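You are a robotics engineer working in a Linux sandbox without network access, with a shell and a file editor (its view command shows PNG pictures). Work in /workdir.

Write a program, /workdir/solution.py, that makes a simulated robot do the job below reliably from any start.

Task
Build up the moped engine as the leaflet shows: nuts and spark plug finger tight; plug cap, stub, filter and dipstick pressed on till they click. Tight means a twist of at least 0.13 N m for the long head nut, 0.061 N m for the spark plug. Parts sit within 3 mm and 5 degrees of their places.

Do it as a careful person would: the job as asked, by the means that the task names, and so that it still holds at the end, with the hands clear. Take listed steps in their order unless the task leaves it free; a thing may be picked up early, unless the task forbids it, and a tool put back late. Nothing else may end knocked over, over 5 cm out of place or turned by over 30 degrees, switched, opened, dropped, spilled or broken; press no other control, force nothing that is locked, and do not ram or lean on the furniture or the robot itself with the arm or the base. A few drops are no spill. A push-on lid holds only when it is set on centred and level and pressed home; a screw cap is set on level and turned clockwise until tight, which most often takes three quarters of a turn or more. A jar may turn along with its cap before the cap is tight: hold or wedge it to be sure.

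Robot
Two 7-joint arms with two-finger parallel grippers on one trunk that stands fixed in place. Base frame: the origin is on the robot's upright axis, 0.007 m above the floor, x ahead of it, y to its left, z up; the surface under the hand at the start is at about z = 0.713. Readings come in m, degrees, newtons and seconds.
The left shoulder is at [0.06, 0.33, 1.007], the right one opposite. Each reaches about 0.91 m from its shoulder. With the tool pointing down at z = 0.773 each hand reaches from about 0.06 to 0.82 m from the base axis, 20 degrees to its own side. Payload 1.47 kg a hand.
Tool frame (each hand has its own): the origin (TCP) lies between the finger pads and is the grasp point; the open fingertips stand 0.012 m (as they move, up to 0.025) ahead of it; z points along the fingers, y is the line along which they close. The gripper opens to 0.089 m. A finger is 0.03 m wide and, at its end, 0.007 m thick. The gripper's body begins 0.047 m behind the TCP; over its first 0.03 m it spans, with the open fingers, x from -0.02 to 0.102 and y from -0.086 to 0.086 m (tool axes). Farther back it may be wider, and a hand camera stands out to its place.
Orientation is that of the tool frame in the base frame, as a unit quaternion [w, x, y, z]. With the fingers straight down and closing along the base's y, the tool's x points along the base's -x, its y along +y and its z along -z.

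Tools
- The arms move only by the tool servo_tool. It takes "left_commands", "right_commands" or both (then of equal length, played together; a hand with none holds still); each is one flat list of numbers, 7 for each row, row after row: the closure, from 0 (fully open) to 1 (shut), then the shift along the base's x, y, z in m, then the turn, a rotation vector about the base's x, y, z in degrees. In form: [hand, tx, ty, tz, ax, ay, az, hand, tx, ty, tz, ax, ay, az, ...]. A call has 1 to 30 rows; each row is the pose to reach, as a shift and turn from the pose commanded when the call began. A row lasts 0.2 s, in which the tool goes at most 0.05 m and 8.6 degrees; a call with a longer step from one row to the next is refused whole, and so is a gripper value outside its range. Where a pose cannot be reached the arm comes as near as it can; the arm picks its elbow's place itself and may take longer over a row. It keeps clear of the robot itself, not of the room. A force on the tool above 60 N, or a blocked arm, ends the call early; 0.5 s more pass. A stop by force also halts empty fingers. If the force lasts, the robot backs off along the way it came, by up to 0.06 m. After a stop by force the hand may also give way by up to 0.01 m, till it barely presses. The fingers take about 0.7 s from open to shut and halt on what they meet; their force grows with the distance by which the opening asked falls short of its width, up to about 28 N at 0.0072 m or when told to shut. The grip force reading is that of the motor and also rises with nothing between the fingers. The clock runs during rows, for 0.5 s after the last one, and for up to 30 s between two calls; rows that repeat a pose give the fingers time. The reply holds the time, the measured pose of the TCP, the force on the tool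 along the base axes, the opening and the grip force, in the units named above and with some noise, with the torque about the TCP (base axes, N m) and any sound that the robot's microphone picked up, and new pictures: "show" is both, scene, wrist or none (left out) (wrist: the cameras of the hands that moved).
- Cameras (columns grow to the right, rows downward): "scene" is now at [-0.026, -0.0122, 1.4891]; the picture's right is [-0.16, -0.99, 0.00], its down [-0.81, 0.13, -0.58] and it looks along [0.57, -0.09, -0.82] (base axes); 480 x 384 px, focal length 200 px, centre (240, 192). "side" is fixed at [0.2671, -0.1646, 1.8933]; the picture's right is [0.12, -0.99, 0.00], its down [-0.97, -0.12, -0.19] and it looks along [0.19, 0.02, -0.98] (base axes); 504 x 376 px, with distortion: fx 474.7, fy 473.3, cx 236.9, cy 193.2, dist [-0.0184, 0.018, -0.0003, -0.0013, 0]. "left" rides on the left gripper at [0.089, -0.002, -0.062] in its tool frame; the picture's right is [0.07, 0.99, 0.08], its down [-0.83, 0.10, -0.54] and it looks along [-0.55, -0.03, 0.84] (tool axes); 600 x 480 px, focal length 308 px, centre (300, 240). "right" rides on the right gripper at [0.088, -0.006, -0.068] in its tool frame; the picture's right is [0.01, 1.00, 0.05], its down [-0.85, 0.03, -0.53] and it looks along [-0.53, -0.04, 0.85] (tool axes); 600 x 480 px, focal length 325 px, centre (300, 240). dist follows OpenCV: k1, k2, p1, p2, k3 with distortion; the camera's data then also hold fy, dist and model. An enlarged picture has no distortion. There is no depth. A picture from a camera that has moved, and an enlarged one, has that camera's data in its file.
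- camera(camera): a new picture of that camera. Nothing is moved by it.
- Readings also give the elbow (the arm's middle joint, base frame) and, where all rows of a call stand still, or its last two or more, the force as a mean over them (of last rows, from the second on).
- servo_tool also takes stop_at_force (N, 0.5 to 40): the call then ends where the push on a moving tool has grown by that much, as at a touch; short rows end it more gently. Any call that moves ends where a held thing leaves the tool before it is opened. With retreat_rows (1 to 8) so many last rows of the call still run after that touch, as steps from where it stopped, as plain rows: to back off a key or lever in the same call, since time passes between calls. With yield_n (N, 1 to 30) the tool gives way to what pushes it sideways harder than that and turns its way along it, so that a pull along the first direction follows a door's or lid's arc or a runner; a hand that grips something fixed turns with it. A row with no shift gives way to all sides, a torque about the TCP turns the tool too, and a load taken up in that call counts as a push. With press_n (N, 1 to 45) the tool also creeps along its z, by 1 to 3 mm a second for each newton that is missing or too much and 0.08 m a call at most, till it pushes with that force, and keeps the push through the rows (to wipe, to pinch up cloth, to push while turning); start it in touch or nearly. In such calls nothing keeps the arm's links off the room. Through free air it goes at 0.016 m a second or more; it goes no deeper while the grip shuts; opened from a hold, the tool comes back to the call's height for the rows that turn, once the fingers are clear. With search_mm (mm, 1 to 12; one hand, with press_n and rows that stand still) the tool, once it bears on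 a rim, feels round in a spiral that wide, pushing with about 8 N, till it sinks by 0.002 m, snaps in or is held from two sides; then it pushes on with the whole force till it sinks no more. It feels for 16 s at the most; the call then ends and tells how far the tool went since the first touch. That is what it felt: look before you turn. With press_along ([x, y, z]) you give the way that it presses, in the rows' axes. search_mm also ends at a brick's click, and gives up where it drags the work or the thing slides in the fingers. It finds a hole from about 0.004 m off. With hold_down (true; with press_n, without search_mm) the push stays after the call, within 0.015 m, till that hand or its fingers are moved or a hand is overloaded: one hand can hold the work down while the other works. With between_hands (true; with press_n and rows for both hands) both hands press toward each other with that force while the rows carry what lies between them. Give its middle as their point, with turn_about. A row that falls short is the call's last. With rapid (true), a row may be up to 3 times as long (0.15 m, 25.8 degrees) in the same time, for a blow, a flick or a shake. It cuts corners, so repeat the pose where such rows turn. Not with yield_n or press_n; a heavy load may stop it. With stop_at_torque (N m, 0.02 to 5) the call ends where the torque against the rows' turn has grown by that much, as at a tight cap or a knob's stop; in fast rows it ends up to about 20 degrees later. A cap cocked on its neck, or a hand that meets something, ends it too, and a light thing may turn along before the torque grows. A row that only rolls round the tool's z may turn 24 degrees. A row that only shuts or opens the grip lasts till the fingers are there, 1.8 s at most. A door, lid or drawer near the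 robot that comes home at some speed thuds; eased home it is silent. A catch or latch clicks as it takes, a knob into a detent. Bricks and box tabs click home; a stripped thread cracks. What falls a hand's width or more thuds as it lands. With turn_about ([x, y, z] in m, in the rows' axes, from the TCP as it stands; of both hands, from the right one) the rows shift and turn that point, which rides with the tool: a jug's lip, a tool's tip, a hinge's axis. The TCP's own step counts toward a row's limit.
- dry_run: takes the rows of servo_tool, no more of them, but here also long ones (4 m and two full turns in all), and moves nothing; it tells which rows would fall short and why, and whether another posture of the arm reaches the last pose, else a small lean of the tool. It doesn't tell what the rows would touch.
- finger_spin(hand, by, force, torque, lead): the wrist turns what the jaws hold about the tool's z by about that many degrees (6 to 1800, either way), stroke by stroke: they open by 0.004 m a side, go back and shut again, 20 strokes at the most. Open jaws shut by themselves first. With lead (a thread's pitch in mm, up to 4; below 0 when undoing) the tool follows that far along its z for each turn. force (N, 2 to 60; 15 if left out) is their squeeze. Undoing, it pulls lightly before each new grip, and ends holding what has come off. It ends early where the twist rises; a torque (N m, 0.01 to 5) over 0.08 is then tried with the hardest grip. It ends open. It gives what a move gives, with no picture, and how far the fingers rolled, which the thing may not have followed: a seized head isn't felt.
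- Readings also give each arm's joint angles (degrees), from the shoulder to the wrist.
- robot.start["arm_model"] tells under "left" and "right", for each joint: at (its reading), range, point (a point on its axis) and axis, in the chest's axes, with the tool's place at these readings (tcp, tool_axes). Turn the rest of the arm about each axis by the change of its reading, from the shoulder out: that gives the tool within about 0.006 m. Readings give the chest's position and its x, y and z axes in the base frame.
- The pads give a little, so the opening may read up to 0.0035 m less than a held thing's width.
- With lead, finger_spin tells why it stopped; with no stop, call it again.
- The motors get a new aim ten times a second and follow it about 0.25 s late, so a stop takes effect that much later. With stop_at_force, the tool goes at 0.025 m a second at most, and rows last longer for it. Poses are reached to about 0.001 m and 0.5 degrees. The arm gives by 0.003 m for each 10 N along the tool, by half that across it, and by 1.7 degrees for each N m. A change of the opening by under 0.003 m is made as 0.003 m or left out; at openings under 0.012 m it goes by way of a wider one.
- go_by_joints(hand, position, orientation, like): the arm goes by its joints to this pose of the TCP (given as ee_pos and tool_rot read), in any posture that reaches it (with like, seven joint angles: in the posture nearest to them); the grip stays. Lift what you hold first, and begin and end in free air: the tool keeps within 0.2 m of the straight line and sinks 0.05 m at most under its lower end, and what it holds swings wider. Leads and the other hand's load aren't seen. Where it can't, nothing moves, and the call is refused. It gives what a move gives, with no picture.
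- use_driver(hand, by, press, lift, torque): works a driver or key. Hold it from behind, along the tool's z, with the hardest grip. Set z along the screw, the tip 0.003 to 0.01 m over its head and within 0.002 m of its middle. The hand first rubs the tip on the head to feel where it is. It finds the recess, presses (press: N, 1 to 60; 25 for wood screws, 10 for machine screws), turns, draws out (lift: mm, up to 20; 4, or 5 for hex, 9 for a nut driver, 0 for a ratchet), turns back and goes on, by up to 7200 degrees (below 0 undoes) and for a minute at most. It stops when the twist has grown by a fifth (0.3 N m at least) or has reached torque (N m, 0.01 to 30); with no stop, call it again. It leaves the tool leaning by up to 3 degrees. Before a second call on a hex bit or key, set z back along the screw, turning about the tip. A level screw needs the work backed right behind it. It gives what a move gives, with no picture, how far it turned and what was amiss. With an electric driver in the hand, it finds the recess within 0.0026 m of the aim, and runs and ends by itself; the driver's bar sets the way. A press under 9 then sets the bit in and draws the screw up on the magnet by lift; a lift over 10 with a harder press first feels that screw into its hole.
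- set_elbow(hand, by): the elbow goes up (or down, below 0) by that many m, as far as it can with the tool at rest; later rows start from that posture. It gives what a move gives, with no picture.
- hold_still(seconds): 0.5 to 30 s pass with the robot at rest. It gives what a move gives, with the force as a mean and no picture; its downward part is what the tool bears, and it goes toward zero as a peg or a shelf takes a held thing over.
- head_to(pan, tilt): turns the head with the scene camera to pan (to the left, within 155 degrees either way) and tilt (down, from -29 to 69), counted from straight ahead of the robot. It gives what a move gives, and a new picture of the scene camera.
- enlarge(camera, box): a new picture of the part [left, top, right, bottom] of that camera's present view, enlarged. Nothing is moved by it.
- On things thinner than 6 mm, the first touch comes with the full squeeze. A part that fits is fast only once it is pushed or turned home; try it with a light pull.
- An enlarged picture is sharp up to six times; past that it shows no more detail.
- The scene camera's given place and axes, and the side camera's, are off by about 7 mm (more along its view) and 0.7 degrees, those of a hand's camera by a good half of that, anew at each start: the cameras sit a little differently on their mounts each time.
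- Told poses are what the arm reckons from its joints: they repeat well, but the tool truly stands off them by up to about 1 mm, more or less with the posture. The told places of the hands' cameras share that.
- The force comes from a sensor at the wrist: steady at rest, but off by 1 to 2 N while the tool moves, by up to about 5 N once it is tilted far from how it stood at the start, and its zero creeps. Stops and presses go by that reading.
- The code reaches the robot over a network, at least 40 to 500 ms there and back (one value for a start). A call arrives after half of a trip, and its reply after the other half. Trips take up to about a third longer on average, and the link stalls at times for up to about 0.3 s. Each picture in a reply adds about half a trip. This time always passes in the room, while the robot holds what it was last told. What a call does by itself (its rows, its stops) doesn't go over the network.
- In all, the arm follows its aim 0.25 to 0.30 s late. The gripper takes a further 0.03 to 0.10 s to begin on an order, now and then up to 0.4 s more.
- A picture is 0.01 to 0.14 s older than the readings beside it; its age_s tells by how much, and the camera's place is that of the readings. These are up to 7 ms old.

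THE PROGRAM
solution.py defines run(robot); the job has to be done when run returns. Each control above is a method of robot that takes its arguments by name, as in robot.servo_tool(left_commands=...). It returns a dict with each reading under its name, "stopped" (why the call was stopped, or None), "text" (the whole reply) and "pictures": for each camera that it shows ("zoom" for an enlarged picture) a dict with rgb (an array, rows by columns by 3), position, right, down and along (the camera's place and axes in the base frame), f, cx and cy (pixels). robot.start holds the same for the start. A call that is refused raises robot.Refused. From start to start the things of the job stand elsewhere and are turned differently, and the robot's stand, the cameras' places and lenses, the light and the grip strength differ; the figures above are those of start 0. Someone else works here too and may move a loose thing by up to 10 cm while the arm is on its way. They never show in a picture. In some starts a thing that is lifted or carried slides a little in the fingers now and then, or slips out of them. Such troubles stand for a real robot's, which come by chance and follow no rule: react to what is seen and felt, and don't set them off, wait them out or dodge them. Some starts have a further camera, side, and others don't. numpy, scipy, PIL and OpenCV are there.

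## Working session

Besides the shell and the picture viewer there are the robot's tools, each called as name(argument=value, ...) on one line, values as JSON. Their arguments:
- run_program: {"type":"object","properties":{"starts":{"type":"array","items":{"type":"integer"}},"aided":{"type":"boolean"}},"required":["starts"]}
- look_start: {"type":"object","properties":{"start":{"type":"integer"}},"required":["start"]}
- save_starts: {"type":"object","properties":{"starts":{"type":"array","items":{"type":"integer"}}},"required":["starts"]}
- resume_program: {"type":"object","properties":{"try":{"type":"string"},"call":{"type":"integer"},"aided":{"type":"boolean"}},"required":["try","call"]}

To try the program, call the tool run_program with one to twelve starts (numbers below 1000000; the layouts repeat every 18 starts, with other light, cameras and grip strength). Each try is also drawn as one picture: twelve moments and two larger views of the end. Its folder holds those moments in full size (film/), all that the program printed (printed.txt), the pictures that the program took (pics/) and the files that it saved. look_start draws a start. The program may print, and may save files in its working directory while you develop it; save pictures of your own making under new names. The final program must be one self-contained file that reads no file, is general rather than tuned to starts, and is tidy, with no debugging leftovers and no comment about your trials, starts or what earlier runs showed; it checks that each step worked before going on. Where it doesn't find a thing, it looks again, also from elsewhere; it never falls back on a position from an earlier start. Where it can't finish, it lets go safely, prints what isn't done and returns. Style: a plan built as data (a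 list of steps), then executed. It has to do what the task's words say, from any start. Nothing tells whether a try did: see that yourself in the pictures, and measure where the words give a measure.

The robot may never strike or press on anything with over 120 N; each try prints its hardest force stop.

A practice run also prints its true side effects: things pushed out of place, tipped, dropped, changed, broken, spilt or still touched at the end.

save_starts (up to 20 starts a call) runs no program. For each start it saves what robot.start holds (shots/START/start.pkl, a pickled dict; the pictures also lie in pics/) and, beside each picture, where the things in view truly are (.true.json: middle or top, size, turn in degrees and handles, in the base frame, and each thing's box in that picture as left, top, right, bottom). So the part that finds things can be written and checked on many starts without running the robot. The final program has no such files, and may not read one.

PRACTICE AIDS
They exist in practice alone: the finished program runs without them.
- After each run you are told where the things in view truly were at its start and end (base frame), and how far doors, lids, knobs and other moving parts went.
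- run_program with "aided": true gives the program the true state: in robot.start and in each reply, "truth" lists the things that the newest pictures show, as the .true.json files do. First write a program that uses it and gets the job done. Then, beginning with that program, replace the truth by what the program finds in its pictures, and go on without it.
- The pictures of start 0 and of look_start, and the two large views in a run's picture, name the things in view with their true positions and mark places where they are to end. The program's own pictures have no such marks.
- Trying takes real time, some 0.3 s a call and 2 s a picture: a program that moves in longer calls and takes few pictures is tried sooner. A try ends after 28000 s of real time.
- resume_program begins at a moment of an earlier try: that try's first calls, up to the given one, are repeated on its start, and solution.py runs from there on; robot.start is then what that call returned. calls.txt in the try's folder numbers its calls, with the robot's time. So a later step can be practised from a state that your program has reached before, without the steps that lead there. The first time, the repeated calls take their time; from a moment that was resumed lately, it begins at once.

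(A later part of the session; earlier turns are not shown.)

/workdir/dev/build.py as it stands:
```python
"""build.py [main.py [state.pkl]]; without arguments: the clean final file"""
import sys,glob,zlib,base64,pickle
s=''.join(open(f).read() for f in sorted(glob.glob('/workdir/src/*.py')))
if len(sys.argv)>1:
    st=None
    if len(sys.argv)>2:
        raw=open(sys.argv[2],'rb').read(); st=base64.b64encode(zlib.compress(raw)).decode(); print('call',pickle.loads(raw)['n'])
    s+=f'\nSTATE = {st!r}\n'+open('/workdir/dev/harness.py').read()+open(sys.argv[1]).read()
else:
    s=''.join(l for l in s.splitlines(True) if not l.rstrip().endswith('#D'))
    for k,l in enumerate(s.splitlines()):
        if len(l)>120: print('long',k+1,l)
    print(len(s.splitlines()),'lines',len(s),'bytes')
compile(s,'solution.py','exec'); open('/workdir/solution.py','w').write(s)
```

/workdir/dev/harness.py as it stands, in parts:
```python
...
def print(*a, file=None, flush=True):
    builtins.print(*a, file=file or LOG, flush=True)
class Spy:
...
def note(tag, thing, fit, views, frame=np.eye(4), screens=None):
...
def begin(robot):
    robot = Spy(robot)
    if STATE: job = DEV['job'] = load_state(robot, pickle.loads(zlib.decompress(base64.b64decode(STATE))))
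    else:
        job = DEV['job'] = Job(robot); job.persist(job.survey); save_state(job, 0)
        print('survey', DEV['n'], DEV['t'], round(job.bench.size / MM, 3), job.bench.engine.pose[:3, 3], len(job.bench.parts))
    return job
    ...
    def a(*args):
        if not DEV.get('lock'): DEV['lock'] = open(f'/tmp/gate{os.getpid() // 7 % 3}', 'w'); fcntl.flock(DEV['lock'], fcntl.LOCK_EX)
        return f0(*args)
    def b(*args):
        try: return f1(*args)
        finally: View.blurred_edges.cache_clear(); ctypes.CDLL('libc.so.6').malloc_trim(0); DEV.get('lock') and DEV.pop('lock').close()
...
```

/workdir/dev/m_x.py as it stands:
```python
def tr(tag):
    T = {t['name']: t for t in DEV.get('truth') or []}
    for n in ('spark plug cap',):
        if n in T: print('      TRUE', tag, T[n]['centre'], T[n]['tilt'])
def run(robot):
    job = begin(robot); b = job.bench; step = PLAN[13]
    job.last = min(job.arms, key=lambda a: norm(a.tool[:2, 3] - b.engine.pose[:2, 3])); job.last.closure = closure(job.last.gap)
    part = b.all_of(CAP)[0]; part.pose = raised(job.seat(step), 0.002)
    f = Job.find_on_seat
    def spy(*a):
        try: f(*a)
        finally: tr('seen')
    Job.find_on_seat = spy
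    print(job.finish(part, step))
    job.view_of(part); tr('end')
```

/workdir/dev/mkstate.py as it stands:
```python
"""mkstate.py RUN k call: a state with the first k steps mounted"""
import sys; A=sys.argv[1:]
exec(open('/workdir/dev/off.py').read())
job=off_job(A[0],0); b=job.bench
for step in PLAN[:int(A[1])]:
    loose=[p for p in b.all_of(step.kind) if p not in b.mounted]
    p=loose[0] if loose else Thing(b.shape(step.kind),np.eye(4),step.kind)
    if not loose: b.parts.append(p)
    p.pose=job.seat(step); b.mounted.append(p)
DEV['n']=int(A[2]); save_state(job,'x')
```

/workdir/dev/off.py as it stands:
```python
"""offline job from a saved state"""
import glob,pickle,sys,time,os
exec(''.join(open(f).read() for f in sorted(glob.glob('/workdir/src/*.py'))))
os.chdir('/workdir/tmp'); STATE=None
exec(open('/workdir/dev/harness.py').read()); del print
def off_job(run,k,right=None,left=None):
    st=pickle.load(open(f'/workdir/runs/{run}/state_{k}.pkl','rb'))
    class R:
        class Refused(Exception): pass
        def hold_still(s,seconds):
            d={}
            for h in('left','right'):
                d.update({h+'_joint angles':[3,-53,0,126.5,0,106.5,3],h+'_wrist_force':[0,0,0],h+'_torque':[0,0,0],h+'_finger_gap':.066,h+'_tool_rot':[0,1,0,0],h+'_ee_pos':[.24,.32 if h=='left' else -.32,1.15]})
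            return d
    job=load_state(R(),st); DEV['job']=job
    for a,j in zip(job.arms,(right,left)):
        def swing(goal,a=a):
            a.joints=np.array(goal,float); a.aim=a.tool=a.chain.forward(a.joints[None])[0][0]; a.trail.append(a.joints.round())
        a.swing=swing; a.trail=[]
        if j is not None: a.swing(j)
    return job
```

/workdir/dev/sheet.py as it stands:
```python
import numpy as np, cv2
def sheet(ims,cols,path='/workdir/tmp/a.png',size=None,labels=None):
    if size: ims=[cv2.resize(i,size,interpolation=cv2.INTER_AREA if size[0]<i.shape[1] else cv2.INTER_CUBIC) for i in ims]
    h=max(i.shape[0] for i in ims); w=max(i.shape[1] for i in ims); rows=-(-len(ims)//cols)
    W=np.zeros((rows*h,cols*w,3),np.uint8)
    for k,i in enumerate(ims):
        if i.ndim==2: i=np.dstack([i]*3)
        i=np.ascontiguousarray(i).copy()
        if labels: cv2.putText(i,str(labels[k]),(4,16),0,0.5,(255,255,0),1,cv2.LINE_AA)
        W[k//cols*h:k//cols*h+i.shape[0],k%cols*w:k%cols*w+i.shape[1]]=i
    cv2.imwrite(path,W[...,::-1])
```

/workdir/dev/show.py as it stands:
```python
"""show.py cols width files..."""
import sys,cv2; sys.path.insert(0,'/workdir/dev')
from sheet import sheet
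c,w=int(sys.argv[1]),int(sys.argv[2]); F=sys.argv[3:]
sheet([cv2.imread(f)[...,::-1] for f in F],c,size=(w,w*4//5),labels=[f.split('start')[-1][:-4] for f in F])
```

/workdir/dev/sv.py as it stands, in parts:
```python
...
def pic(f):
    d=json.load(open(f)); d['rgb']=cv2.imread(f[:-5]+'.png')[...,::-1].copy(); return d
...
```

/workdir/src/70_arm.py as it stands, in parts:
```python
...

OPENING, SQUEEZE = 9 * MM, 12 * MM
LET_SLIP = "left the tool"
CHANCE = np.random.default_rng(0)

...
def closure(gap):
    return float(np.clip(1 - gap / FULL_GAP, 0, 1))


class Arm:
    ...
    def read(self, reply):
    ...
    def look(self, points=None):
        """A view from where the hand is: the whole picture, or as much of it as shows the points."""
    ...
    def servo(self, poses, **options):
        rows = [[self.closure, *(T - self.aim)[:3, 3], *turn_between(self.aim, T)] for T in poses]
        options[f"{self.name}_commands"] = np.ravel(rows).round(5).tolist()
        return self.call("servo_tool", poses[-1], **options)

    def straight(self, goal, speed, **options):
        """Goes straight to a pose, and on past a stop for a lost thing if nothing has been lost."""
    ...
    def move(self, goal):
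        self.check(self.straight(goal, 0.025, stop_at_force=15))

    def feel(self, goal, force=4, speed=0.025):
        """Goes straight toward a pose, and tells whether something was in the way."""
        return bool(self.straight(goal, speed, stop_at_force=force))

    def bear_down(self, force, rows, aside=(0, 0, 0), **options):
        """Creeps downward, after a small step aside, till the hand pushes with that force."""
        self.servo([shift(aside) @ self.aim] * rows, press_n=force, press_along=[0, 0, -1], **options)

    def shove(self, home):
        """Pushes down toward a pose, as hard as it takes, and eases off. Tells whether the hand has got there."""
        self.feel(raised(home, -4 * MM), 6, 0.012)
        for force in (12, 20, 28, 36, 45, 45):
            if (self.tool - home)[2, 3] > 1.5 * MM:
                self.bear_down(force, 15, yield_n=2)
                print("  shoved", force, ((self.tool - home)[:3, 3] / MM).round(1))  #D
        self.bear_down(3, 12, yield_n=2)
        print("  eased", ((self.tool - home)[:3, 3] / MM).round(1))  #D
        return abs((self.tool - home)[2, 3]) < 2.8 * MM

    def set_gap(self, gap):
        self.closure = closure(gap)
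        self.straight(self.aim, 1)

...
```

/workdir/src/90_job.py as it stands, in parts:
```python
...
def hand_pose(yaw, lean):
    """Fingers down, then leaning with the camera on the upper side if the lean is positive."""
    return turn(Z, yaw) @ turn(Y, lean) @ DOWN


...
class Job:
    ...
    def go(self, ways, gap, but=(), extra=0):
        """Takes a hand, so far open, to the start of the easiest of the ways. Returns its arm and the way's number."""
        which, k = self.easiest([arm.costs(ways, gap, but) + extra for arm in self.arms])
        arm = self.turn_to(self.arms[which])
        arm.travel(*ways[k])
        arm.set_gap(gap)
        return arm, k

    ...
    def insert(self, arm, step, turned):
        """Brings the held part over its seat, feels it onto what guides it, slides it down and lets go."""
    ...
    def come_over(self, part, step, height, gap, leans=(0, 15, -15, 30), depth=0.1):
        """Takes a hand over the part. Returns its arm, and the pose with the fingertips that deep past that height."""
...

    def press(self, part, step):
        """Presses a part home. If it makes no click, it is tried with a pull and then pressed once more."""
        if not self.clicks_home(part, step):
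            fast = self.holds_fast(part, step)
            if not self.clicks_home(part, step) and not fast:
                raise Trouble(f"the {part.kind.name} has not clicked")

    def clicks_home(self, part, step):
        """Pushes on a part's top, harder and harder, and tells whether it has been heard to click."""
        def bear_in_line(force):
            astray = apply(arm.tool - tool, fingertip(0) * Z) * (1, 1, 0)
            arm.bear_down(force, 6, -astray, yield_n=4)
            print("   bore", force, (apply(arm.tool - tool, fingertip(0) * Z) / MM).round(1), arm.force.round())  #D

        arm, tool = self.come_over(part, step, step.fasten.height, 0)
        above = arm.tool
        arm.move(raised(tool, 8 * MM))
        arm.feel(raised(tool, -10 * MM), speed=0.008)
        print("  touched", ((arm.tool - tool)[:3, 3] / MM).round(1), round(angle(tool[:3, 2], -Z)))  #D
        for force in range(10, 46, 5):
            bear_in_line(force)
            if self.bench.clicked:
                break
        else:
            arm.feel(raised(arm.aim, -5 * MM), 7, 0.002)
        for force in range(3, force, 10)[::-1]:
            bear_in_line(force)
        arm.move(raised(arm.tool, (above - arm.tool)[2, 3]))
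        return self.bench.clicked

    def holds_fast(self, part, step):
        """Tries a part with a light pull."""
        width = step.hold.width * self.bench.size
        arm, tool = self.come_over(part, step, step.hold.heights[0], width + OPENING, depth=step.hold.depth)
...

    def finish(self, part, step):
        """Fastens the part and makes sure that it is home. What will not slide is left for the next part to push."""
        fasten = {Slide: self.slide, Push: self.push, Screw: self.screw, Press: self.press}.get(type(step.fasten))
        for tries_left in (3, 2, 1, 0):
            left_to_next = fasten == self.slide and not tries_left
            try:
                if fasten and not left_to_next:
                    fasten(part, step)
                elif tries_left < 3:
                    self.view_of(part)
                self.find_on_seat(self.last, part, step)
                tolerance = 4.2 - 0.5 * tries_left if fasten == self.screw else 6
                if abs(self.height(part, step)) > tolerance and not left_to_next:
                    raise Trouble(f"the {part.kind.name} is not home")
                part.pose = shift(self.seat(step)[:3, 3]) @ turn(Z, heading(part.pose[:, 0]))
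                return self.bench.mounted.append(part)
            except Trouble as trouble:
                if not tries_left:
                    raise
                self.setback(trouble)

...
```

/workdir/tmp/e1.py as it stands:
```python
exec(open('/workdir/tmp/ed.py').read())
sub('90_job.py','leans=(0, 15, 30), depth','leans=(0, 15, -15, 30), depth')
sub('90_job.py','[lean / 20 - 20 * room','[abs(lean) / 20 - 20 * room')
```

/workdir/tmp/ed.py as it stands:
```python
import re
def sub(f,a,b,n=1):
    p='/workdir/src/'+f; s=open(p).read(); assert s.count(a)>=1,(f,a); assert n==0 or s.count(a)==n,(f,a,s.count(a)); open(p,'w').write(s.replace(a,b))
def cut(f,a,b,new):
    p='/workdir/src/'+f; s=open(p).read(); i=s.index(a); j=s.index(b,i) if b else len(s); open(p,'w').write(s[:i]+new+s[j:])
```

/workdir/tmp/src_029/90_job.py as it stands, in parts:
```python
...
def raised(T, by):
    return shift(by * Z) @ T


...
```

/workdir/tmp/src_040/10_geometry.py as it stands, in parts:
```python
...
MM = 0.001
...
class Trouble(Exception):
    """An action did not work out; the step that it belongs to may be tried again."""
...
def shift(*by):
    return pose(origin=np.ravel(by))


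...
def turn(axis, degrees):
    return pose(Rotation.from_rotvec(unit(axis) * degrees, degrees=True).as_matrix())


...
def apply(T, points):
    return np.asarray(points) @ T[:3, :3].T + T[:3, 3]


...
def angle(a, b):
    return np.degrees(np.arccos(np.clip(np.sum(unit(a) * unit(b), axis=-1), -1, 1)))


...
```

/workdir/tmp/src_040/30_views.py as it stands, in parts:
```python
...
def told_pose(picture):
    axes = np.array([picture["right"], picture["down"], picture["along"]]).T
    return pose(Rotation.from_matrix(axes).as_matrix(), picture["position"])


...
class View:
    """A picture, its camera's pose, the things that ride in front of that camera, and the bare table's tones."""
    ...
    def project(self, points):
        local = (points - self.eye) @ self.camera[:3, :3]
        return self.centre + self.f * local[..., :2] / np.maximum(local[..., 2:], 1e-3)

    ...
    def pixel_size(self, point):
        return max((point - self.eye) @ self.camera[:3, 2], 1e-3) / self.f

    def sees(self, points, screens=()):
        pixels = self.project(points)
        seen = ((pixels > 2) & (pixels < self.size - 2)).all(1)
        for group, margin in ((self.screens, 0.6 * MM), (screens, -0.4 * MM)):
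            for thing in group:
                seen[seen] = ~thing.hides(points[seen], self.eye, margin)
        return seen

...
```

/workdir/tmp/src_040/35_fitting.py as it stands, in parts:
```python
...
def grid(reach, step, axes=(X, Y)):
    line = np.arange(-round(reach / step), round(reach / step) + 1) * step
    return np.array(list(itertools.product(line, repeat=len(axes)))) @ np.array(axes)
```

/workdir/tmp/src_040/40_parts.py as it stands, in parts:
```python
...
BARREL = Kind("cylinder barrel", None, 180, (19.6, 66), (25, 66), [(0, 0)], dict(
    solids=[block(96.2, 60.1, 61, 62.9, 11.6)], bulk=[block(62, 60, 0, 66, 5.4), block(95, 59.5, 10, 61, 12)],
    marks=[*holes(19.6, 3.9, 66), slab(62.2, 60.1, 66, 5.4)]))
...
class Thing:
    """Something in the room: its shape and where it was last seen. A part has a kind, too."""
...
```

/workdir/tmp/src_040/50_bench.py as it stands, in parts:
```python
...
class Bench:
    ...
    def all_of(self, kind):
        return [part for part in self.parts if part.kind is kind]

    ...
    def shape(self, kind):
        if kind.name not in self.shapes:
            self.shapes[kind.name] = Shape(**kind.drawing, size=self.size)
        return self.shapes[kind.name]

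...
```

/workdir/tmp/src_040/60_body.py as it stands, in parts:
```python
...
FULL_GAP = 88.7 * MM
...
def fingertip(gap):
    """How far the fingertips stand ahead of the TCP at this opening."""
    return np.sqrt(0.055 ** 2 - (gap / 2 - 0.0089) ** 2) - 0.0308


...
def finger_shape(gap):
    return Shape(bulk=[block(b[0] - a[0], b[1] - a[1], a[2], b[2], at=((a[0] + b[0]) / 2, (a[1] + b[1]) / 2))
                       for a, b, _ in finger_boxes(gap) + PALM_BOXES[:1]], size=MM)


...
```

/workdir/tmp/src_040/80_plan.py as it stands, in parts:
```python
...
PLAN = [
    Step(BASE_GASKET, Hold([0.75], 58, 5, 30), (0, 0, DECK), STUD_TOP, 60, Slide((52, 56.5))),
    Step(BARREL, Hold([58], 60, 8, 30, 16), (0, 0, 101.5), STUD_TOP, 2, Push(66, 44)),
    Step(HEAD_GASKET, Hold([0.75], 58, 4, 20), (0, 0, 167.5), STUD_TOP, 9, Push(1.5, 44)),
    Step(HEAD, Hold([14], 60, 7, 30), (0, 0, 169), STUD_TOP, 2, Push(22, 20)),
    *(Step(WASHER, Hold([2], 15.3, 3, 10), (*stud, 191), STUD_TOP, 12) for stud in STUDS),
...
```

resume_program(try="040_start117", call=586, aided=true)

```text
start 117: the program ran to its end; ended at 1920 s after 49 calls; force stops 0; side effects: none; picture: runs/045_start117/film.png
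truly, at the start (base frame, m): base gasket middle [0.493, -0.323, 0.743], turned 100.0 degrees; finned cylinder barrel middle [0.472, 0.03, 0.758], turned -175.0 degrees; copper head gasket middle [0.467, -0.219, 0.743], turned -80.0 degrees; cylinder head middle [0.723, 0.374, 0.741], turned -146.0 degrees; thick washer middle [0.587, 0.368, 0.743], turned 53.0 degrees; thick washer middle [0.564, 0.327, 0.743], turned 40.0 degrees; thick washer middle [0.542, 0.285, 0.743], turned 63.0 degrees; thick washer middle [0.521, 0.245, 0.743], turned -114.0 degrees; long head nut middle [0.76, -0.297, 0.732], turned -63.0 degrees; long head nut middle [0.571, -0.408, 0.732], turned 64.0 degrees; long head nut middle [0.433, -0.454, 0.732], turned 154.0 degrees; long head nut middle [0.73, -0.485, 0.732], turned 46.0 degrees; spark plug middle [0.444, -0.128, 0.734], turned -12.0 degrees; spark plug cap middle [0.724, -0.363, 0.735], turned 16.0 degrees; intake stub middle [0.451, -0.05, 0.74], turned -164.0 degrees; air filter middle [0.655, -0.264, 0.748], turned 157.0 degrees
truly, at the end (base frame, m): finned cylinder barrel middle [0.632, 0.008, 0.859], turned -96.0 degrees; cylinder head middle [0.632, 0.007, 0.91], turned 84.0 degrees; thick washer middle [0.612, 0.035, 0.918], turned 3.0 degrees; thick washer middle [0.65, -0.018, 0.918], turned 53.0 degrees; thick washer middle [0.656, 0.029, 0.918], turned 81.0 degrees; thick washer middle [0.607, -0.013, 0.918], turned -80.0 degrees; long head nut middle [0.613, 0.035, 0.933], turned -176.0 degrees; long head nut middle [0.656, 0.03, 0.933], turned -127.0 degrees; long head nut middle [0.607, -0.013, 0.933], turned 72.0 degrees; long head nut middle [0.651, -0.018, 0.933], turned 80.0 degrees; spark plug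 middle [0.632, 0.007, 0.937], turned -148.0 degrees; spark plug cap middle [0.632, 0.007, 0.974], turned 75.0 degrees; intake stub middle [0.451, -0.05, 0.74], turned -164.0 degrees; air filter middle [0.655, -0.264, 0.748], turned 157.0 degrees; oil dipstick middle [0.673, -0.161, 0.741], turned 143.0 degrees; washer peg board middle [0.554, 0.306, 0.736], turned -118.0 degrees
```

```bash
cd /workdir && cat runs/045_start117/log.txt
```

```text
  n0578_001_engine 0.62 [ 0.5 -1.1 -0.2] 
  n0578_002_after 0.89 [-0.   0.   2.5] 0.5
      TRUE seen [0.634, 0.007, 0.974] 8
  [580] row 10 (left hand): F
  touched [ 0.7  0.3 -2.4] 15
   bore 10 [ 0.6  0.1 -2.4] [1. 2. 9.]
   bore 15 [ 0.8 -0.1 -2.4] [-1.  3. 14.]
   bore 20 [ 0.6 -0.1 -2.4] [-0.  3. 19.]
   bore 25 [ 0.6 -0.4 -2.3] [-0.  3. 24.]
   bore 30 [ 0.4 -0.4 -2.4] [-1.  3. 29.]
   bore 35 [ 0.2 -0.6 -2.4] [-0.  3. 34.]
  [587] row 6 (left hand): the arm was blocked
   bore 40 [ 0.7 -1.1 -2.2] [-1.  2. 39.]
   bore 45 [ 1.1 -0.6 -2.5] [-5.  4. 27.]
  [589] row 13 (left hand): the arm was blocked
   bore 43 [ 2.1 -1.1 -2.1] [-4.  3. 26.]
   bore 33 [ 2.1 -0.6 -2.1] [ 1.  1. 33.]
   bore 23 [-0.8  0.5 -2.1] [ 3.  0. 25.]
   bore 13 [-1.9  0.6 -2.3] [ 0.  1. 15.]
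   bore 3 [-1.5  1.  -2. ] [0. 0. 5.]
  n0598_003_engine 0.62 [-0.1 -1.2 -0.1] 
  n0598_004_after 0.87 [ 0.1  0.3 -1.8] 1.0
      TRUE seen [0.633, 0.008, 0.974] 1
  [601] row 4 (left hand): F
  pulled True [0.3 0.3 0.7]
  n0606_005_engine 0.61 [-0.1 -0.9 -0.3] 
  n0606_006_after 0.95 [-0.  -0.3  3.2] 0.2
      TRUE seen [0.632, 0.007, 0.975] 0
  [608] row 11 (left hand): F
  touched [ 0.6 -0.3 -1.8] 15
   bore 10 [ 0.4 -0.3 -1.9] [1. 1. 8.]
   bore 15 [ 1.  -0.2 -1.9] [ 0.  1. 14.]
   bore 20 [ 0.3 -0.3 -1.7] [ 1.  1. 19.]
   bore 25 [ 1.5 -0.5 -2.1] [ 1.  2. 24.]
   bore 30 [ 0.5 -0.4 -1.7] [ 1.  1. 29.]
  [614] heard: snap
   bore 35 [ 0.3 -0.  -3. ] [ 1.  2. 34.]
   bore 33 [ 0.   0.2 -2.9] [ 3.  1. 33.]
   bore 23 [ 0.   0.2 -2.9] [ 4.  1. 25.]
   bore 13 [ 0.1  0.2 -3. ] [ 6. -1. 15.]
   bore 3 [-1.8  0.9 -3.1] [3. 0. 5.]
  n0620_007_engine 0.61 [ 0.1 -1.1 -0. ] 
  n0620_008_after 0.96 [-0.   0.   1.6] 0.1
      TRUE seen [0.632, 0.007, 0.974] 0
None
      TRUE end [0.632, 0.007, 0.974] 0
```

```bash
cd /workdir && python - <<'E'
import sys; sys.path.insert(0,'tmp')
from ed import *
cut('90_job.py','''    def press(self, part, step):''','''    def finish(self''','''    def press(self, part, step):
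        """Presses a part home. If it makes no click, it is tried with a pull and then pressed once more."""
        if not self.clicks_home(part, step, FULL_PUSH):
            fast = self.holds_fast(part, step)
            if not self.clicks_home(part, step, FULL_PUSH + 8) and not fast:
                raise Trouble(f"the {part.kind.name} has not clicked")

    def clicks_home(self, part, step, most):
        """Pushes on a part's top, with up to that force, and tells whether it has been heard to click."""
        arm, tool = self.come_over(part, step, step.fasten.height, 0)
        above = arm.tool
        arm.move(raised(tool, 8 * MM))
        arm.feel(raised(tool, -10 * MM), speed=0.008)
        print("  touched", ((arm.tool - tool)[:3, 3] / MM).round(1), round(angle(tool[:3, 2], -Z)))  #D
        arm.push_till_click(most)
        arm.move(raised(arm.tool, (above - arm.tool)[2, 3]))
        return self.bench.clicked

    def holds_fast(self, part, step):
        """Tries a part with a pull, and sets it straight if it comes along."""
        width = step.hold.width * self.bench.size
        arm, tool = self.come_over(part, step, step.hold.heights[0], width + OPENING, depth=step.hold.depth)
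        above = arm.tool
        arm.feel(tool)
        arm.set_gap(width - SQUEEZE)
        fast = arm.feel(raised(tool, 7 * MM), 12, 0.004) and (arm.tool - tool)[2, 3] < 1.5 * MM
        print("  pulled", fast, ((arm.tool - tool)[:3, 3] / MM).round(1))  #D
        arm.straight(tool, 0.01)
        arm.set_gap(width + OPENING)
        arm.move(above)
        return fast

''')
cut('70_arm.py','''    def bear_down(self''','''    def shove(self''','''    def bear_down(self, force, rows, aside=0, **options):
        """Creeps downward, after a step aside, till the hand pushes with that force. Past a full push, the rows sink."""
        sink = max(force - FULL_PUSH, 0) * 0.2 * MM * Z
        return self.servo([shift(aside - k * sink) @ self.aim for k in range(rows)], press_n=min(force, FULL_PUSH),
                          press_along=[0, 0, -1], **options)

    def push_till_click(self, most):
        """Pushes down harder and harder, and eases off. The aim leads by as much as the arm gives sideways."""
        start, lead, before = self.tool, 0, 10
        for force in (10, 15, 20, 26, 33, most, 3):
            if force < before or not self.bench.clicked:
                astray = apply(self.tool - start, fingertip(self.gap) * Z) * (1, 1, 0)
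                aside = (lead - astray) * force / before - lead
                lead, before = 0 if self.bear_down(force, 9, aside, yield_n=4) else lead + aside, force
                print("   bore", force, (apply(self.tool - start, fingertip(0) * Z) / MM).round(1), self.force.round())  #D

''')
sub('70_arm.py','''OPENING, SQUEEZE = 9 * MM, 12 * MM
''','''OPENING, SQUEEZE = 9 * MM, 12 * MM
FULL_PUSH = 45
''')
E
python dev/build.py dev/m_x.py tmp/state_117.pkl
```

```text
call 574
```

resume_program(try="040_start117", call=586, aided=true)

```text
start 117: the program ran to its end; ended at 1909 s after 40 calls; force stops 0; side effects: none; picture: runs/046_start117/film.png
truly, at the start (base frame, m): base gasket middle [0.493, -0.323, 0.743], turned 100.0 degrees; finned cylinder barrel middle [0.472, 0.03, 0.758], turned -175.0 degrees; copper head gasket middle [0.467, -0.219, 0.743], turned -80.0 degrees; cylinder head middle [0.723, 0.374, 0.741], turned -146.0 degrees; thick washer middle [0.587, 0.368, 0.743], turned 53.0 degrees; thick washer middle [0.564, 0.327, 0.743], turned 40.0 degrees; thick washer middle [0.542, 0.285, 0.743], turned 63.0 degrees; thick washer middle [0.521, 0.245, 0.743], turned -114.0 degrees; long head nut middle [0.76, -0.297, 0.732], turned -63.0 degrees; long head nut middle [0.571, -0.408, 0.732], turned 64.0 degrees; long head nut middle [0.433, -0.454, 0.732], turned 154.0 degrees; long head nut middle [0.73, -0.485, 0.732], turned 46.0 degrees; spark plug middle [0.444, -0.128, 0.734], turned -12.0 degrees; spark plug cap middle [0.724, -0.363, 0.735], turned 16.0 degrees; intake stub middle [0.451, -0.05, 0.74], turned -164.0 degrees; air filter middle [0.655, -0.264, 0.748], turned 157.0 degrees
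truly, at the end (base frame, m): finned cylinder barrel middle [0.632, 0.008, 0.859], turned -96.0 degrees; cylinder head middle [0.632, 0.007, 0.91], turned 84.0 degrees; thick washer middle [0.612, 0.035, 0.918], turned 3.0 degrees; thick washer middle [0.65, -0.018, 0.918], turned 53.0 degrees; thick washer middle [0.656, 0.03, 0.918], turned 81.0 degrees; thick washer middle [0.607, -0.013, 0.918], turned -80.0 degrees; long head nut middle [0.613, 0.035, 0.933], turned -176.0 degrees; long head nut middle [0.656, 0.03, 0.933], turned -127.0 degrees; long head nut middle [0.607, -0.013, 0.933], turned 72.0 degrees; long head nut middle [0.651, -0.018, 0.933], turned 80.0 degrees; spark plug middle [0.632, 0.008, 0.937], turned -148.0 degrees; spark plug cap middle [0.632, 0.008, 0.974], turned 71.0 degrees; intake stub middle [0.451, -0.05, 0.74], turned -164.0 degrees; air filter middle [0.655, -0.264, 0.748], turned 157.0 degrees; oil dipstick middle [0.673, -0.161, 0.741], turned 143.0 degrees; washer peg board middle [0.554, 0.306, 0.736], turned -118.0 degrees
```

```bash
cd /workdir && cat runs/046_start117/log.txt
```

```text
  n0578_001_engine 0.62 [ 0.5 -1.  -0.2] 
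  n0578_002_after 0.88 [-0.   0.   2.6] 0.5
      TRUE seen [0.634, 0.007, 0.974] 8
  [580] row 11 (left hand): F
  touched [ 0.4 -0.3 -2.5] 15
   bore 10 [ 0.4 -0.3 -0.1] [-1.  1.  9.]
   bore 15 [ 0.3 -0.1 -0. ] [-1.  1. 14.]
   bore 20 [ 0.3 -0.2  0. ] [-2.  2. 19.]
   bore 26 [ 0.2 -0.4 -0.1] [-1.  2. 25.]
   bore 33 [ 0.3 -0.3 -0.2] [-1.  1. 32.]
  [586] row 9 (left hand): the arm was blocked
   bore 45 [ 0.5 -0.4  0. ] [-1.  1. 43.]
   bore 3 [ 0.3 -0.2  0. ] [0. 1. 3.]
  n0591_003_engine 0.62 [ 0.  -0.9 -0.1] 
  n0591_004_after 0.34 [-0.  -0.3 -5.1] 0.7
      TRUE seen [0.634, 0.007, 0.974] 8
  [594] row 3 (left hand): F
  pulled True [0.1 0.3 1.4]
  n0600_005_engine 0.60 [ 0.  -1.1 -0. ] 
  n0600_006_after 0.95 [-0.  -0.   2.7] 0.1
      TRUE seen [0.632, 0.007, 0.975] 0
  [602] row 10 (left hand): F
  touched [ 0.3  0.1 -1.5] 15
   bore 10 [ 0.3  0.  -0.2] [-0.  0.  8.]
   bore 15 [ 0.8 -0.8 -0. ] [-0.  1. 14.]
   bore 20 [ 0.4 -0.5 -0.1] [ 0.  1. 19.]
   bore 26 [ 0.2 -0.3 -0.2] [ 0.  0. 25.]
   bore 33 [ 0.9  0.4 -0.4] [ 2.  0. 32.]
  [608] row 9 (left hand): the arm was blocked | heard: snap
   bore 53 [-0.1 -0.1 -0.5] [-2.  1.  5.]
   bore 3 [ 0.1  0.  -0.4] [-0.  0.  3.]
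  n0611_007_engine 0.62 [ 0.4 -1.  -0.1] 
  n0611_008_after 0.96 [-0.   0.   1.9] 0.2
      TRUE seen [0.632, 0.008, 0.974] 0
None
      TRUE end [0.632, 0.008, 0.974] 0
```

```bash
cd /workdir && python - <<'E'
import sys; sys.path.insert(0,'tmp')
from ed import *
sub('90_job.py','''        fast = arm.feel(raised(tool, 7 * MM), 12, 0.004) and (arm.tool - tool)[2, 3] < 1.5 * MM
''','''        arm.straight(raised(tool, 6 * MM), 0.005)
        fast = (arm.tool - tool)[2, 3] < 2 * MM
''')
E
export OMP_NUM_THREADS=1; python dev/mkstate.py 042_start111 1 111; cp tmp/state_x.pkl tmp/state_111.pkl; python dev/mkstate.py 042_start109 3 205; cp tmp/state_x.pkl tmp/state_109.pkl
cat > dev/m_round.py <<'E'
def run(robot):
    job = begin(robot); b = job.bench; kind = PLAN[len(b.mounted)].kind; arm = job.last = job.arms[1]; arm.closure = closure(arm.gap)
    part = b.all_of(kind)[0]; c = np.array([0.307, 0.509, 0.745] if kind is BARREL else [0.486, 0.294, 0.746]); yaw0 = 76 if kind is BARREL else 121
    part.pose = shift(c) @ turn(Z, yaw0) @ turn(X, 90) @ shift(-part.shape.middle)
    for lean, yaws in ((30, (0, 180)), (-15, range(0, 360, 45)), (75, range(0, 360, 90))):
        for yaw in yaws:
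            try: a = job.go([[shift(c) @ hand_pose(yaw0 + yaw, lean) @ shift(-0.0, 0, -d)] for d in (0.11, 0.16)], 0.088)[0]
            except Trouble as ex: print(lean, yaw, ex); continue
            note(f'r{lean}_{yaw}', part, None, [a.look(c + grid(0.055, 0.055, (X, Y, Z)))])
E
python dev/build.py dev/m_round.py tmp/state_111.pkl
```

```text
call 111
```

resume_program(try="040_start111", call=111, aided=true)

```text
start 111: the program ran to its end; ended at 350 s after 56 calls; force stops 0; side effects: eng barrel is still touched; picture: runs/047_start111/film.png
truly, at the start (base frame, m): base gasket middle [0.286, 0.458, 0.73], turned 93.0 degrees; finned cylinder barrel middle [0.439, 0.486, 0.748], turned 66.0 degrees; copper head gasket middle [0.31, 0.35, 0.73], turned -78.0 degrees; cylinder head middle [0.549, 0.489, 0.731], turned -174.0 degrees; thick washer middle [0.354, -0.11, 0.733], turned 106.0 degrees; thick washer middle [0.358, -0.155, 0.733], turned -90.0 degrees; thick washer middle [0.365, -0.201, 0.733], turned -71.0 degrees; thick washer middle [0.369, -0.248, 0.733], turned 78.0 degrees; long head nut middle [0.599, 0.207, 0.721], turned 38.0 degrees; long head nut middle [0.744, -0.059, 0.721], turned 135.0 degrees; long head nut middle [0.34, 0.037, 0.721], turned -45.0 degrees; long head nut middle [0.295, 0.246, 0.721], turned -44.0 degrees; spark plug middle [0.259, -0.035, 0.723], turned -126.0 degrees; spark plug cap middle [0.523, -0.012, 0.725], turned -153.0 degrees; intake stub middle [0.629, -0.073, 0.729], turned 24.0 degrees; air filter middle [0.569, 0.077, 0.738], turned -65.0 degrees
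truly, at the end (base frame, m): base gasket middle [0.468, 0.226, 0.817], turned 92.0 degrees; finned cylinder barrel middle [0.428, 0.491, 0.745], turned 7.0 degrees; copper head gasket middle [0.31, 0.35, 0.73], turned -78.0 degrees; cylinder head middle [0.55, 0.489, 0.731], turned -174.0 degrees; thick washer middle [0.354, -0.11, 0.733], turned 106.0 degrees; thick washer middle [0.358, -0.155, 0.733], turned -90.0 degrees; thick washer middle [0.365, -0.201, 0.733], turned -71.0 degrees; thick washer middle [0.369, -0.248, 0.733], turned 78.0 degrees; long head nut middle [0.599, 0.207, 0.721], turned 38.0 degrees; long head nut middle [0.744, -0.059, 0.721], turned 135.0 degrees; long head nut middle [0.34, 0.037, 0.721], turned -45.0 degrees; long head nut middle [0.295, 0.246, 0.721], turned -44.0 degrees; spark plug middle [0.259, -0.035, 0.723], turned -126.0 degrees; spark plug cap middle [0.523, -0.012, 0.725], turned -153.0 degrees; intake stub middle [0.629, -0.073, 0.729], turned 24.0 degrees; air filter middle [0.569, 0.077, 0.738], turned -65.0 degrees
```

```bash
cd /workdir && python dev/build.py dev/m_round.py tmp/state_109.pkl
```

```text
call 205
```

resume_program(try="040_start109", call=205, aided=true)

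```text
start 109: the program ran to its end; ended at 459 s after 38 calls; force stops 0; side effects: none; picture: runs/048_start109/film.png
truly, at the start (base frame, m): base gasket middle [0.307, 0.076, 0.733], turned 108.0 degrees; finned cylinder barrel middle [0.43, 0.151, 0.749], turned -53.0 degrees; copper head gasket middle [0.307, 0.188, 0.733], turned 70.0 degrees; cylinder head middle [0.513, 0.287, 0.732], turned 152.0 degrees; thick washer middle [0.271, -0.205, 0.734], turned -57.0 degrees; thick washer middle [0.275, -0.253, 0.734], turned 84.0 degrees; thick washer middle [0.278, -0.3, 0.734], turned -103.0 degrees; thick washer middle [0.282, -0.348, 0.734], turned -70.0 degrees; long head nut middle [0.561, -0.231, 0.722], turned 142.0 degrees; long head nut middle [0.314, -0.019, 0.722], turned 25.0 degrees; long head nut middle [0.605, -0.21, 0.722], turned 96.0 degrees; long head nut middle [0.537, -0.176, 0.722], turned -124.0 degrees; spark plug middle [0.574, -0.01, 0.724], turned 72.0 degrees; spark plug cap middle [0.55, 0.094, 0.726], turned -102.0 degrees; intake stub middle [0.244, -0.037, 0.73], turned 101.0 degrees; air filter middle [0.581, -0.101, 0.739], turned 18.0 degrees
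truly, at the end (base frame, m): finned cylinder barrel middle [0.428, 0.034, 0.855], turned -89.0 degrees; copper head gasket middle [0.428, 0.034, 0.891], turned 91.0 degrees; cylinder head middle [0.596, 0.301, 0.732], turned -28.0 degrees; thick washer middle [0.271, -0.205, 0.734], turned -57.0 degrees; thick washer middle [0.275, -0.253, 0.734], turned 84.0 degrees; thick washer middle [0.278, -0.3, 0.734], turned -103.0 degrees; thick washer middle [0.282, -0.348, 0.734], turned -70.0 degrees; long head nut middle [0.561, -0.231, 0.722], turned 142.0 degrees; long head nut middle [0.314, -0.019, 0.722], turned 25.0 degrees; long head nut middle [0.605, -0.21, 0.722], turned 96.0 degrees; long head nut middle [0.537, -0.176, 0.722], turned -124.0 degrees; spark plug middle [0.574, -0.01, 0.724], turned 72.0 degrees; spark plug cap middle [0.55, 0.094, 0.726], turned -102.0 degrees; intake stub middle [0.244, -0.037, 0.73], turned 101.0 degrees; air filter middle [0.581, -0.101, 0.739], turned 18.0 degrees; oil dipstick middle [0.251, -0.118, 0.726], turned -71.0 degrees
```

```bash
cd /workdir && cat runs/047_start111/log.txt runs/048_start109/log.txt; python dev/show.py 4 450 runs/047_start111/pics/*zoom.png
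```

```text
  POSTURE [-15.206, -1.096, -1.85, 141.353, 75.333, 12.186, -108.378] [-28.1, -1.1, 11.1, 141.4, 75.4, 12.3, -108.4]
75 0 there is no room for a hand
75 0 there is no room for a hand
75 180 there is no room for a hand
75 270 there is no room for a hand
```

View /workdir/tmp/a.png

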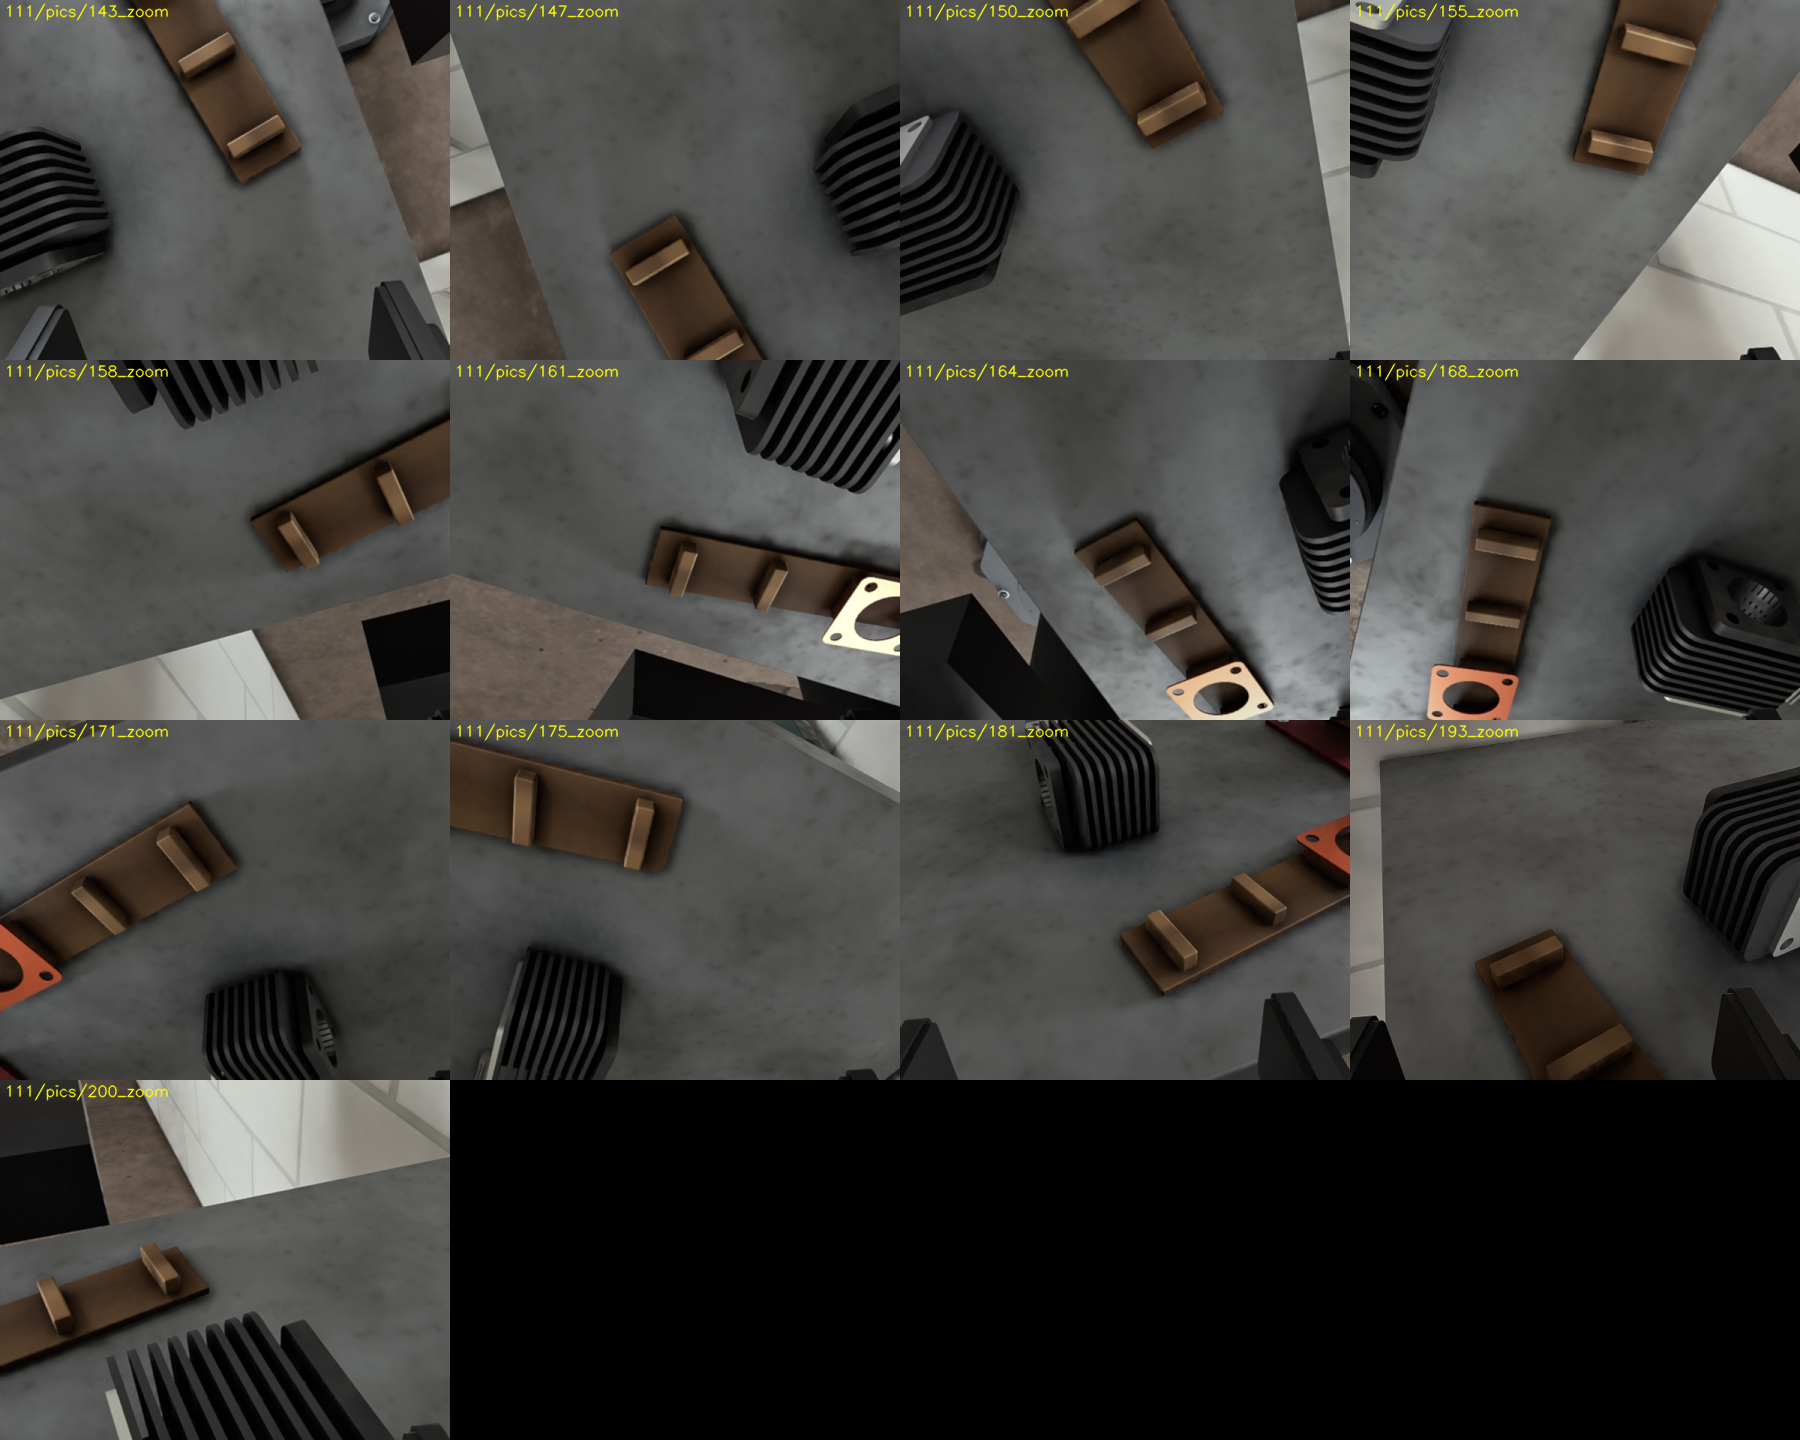

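```bash
cd /workdir && cat > dev/tip.py <<'E'
exec(open('/workdir/dev/sv.py').read())
sys.path.insert(0,'/workdir/dev'); from sheet import sheet
def views_after(run,job,first):
    V=[]
    for f in sorted(glob.glob(f'/workdir/runs/{run}/pics/*.json'),key=lambda f:int(os.path.basename(f).split('_')[0])):
        n=int(os.path.basename(f).split('_')[0])
        if n<first or 'scene' in f or 'side' in f: continue
        p=pic(f); 
        if 'zoom' in f: a=job.arms['left' in str(p.get('camera',p.get('of','left')))]
        else: a=job.arms['left' in os.path.basename(f)]
        v=View(p,told_pose(p)@a.fix,[Thing(finger_shape(0.06 if 'zoom' in f else FULL_GAP),told_pose(p)@inv(a.mount))],a.ground if 'zoom' in f else None); v.name=os.path.basename(f)[:-5]; V.append(v)
    return V
CASES={'barrel':('040_start111','042_start111',141,[0.307,0.509,0.745],76),'head':('040_start109','042_start109',241,[0.486,0.294,0.746],121),'barrel2':('047_start111','042_start111',141,[0.428,0.491,0.745],7)}
E
cat runs/040_start111/pics/141_zoom.json; cat > tmp/t.py <<'E'
exec(open('/workdir/dev/tip.py').read())
I=[];L=[]
for name in ('barrel','head'):
    run,st,first,c,yaw=CASES[name]; job=off_job(st,0); V=views_after(run,job,first); c=np.array(c)
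    V=[v for v in V if v.sees(c+grid(0.03,0.03)).mean()>0.7]
    V.sort(key=lambda v:v.pixel_size(c)); print(name,[(v.name,round(v.pixel_size(c)/MM,2)) for v in V[:30]])
    for v in V[:12]:
        u,w=v.project(c); h=0.06/v.pixel_size(c); M=np.array([[160/h,0,200-u*160/h],[0,160/h,160-w*160/h]])
        I.append((255*(cv2.warpAffine(v.rgb,M,(400,320),flags=cv2.INTER_CUBIC)/255)**0.7).astype('u1')); L.append(v.name)
sheet(I,5,size=(400,320),labels=L)
E
export OMP_NUM_THREADS=1; python tmp/t.py
```

```text
{"position": [0.4838, 0.5409, 0.9476], "right": [0.8278, -0.5601, 0.0322], "down": [-0.5063, -0.7211, 0.4729], "along": [-0.2416, -0.4078, -0.8806], "f": 516.0, "cx": 344.1, "cy": 372.7, "age_s": 0.018}barrel [('229_zoom', np.float64(0.33)), ('232_zoom', np.float64(0.33)), ('770_zoom', np.float64(0.38)), ('767_zoom', np.float64(0.38)), ('786_zoom', np.float64(0.4)), ('783_zoom', np.float64(0.4)), ('294_left', np.float64(1.0)), ('149_right', np.float64(1.01)), ('346_left', np.float64(1.02)), ('531_left', np.float64(1.02)), ('839_left', np.float64(1.02)), ('397_left', np.float64(1.05)), ('635_left', np.float64(1.05)), ('574_left', np.float64(1.05)), ('340_left', np.float64(1.05)), ('583_left', np.float64(1.06)), ('219_left', np.float64(1.06)), ('404_left', np.float64(1.07)), ('527_left', np.float64(1.09)), ('700_left', np.float64(1.09)), ('836_left', np.float64(1.09)), ('831_right', np.float64(1.09)), ('774_left', np.float64(1.16)), ('298_left', np.float64(1.21)), ('777_left', np.float64(1.21)), ('780_left', np.float64(1.23)), ('587_left', np.float64(1.26)), ('154_left', np.float64(1.26)), ('203_left', np.float64(1.28)), ('577_left', np.float64(1.28))]
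head [('694_zoom', np.float64(0.28)), ('750_zoom', np.float64(0.28)), ('690_zoom', np.float64(0.29)), ('747_zoom', np.float64(0.29)), ('506_zoom', np.float64(0.29)), ('818_zoom', np.float64(0.29)), ('821_zoom', np.float64(0.29)), ('502_zoom', np.float64(0.3)), ('629_zoom', np.float64(0.37)), ('878_zoom', np.float64(0.37)), ('318_zoom', np.float64(0.37)), ('875_zoom', np.float64(0.37)), ('315_zoom', np.float64(0.38)), ('633_zoom', np.float64(0.38)), ('241_zoom', np.float64(0.38)), ('445_zoom', np.float64(0.38)), ('448_zoom', np.float64(0.38)), ('245_zoom', np.float64(0.39)), ('550_right', np.float64(0.9)), ('680_right', np.float64(0.91)), ('372_right', np.float64(0.92)), ('737_right', np.float64(0.92)), ('491_right', np.float64(0.93)), ('433_left', np.float64(0.97)), ('799_left', np.float64(0.99)), ('866_left', np.float64(0.99)), ('611_left', np.float64(0.99)), ('674_left', np.float64(0.99)), ('916_left', np.float64(0.99)), ('308_left', np.float64(1.03))]
```

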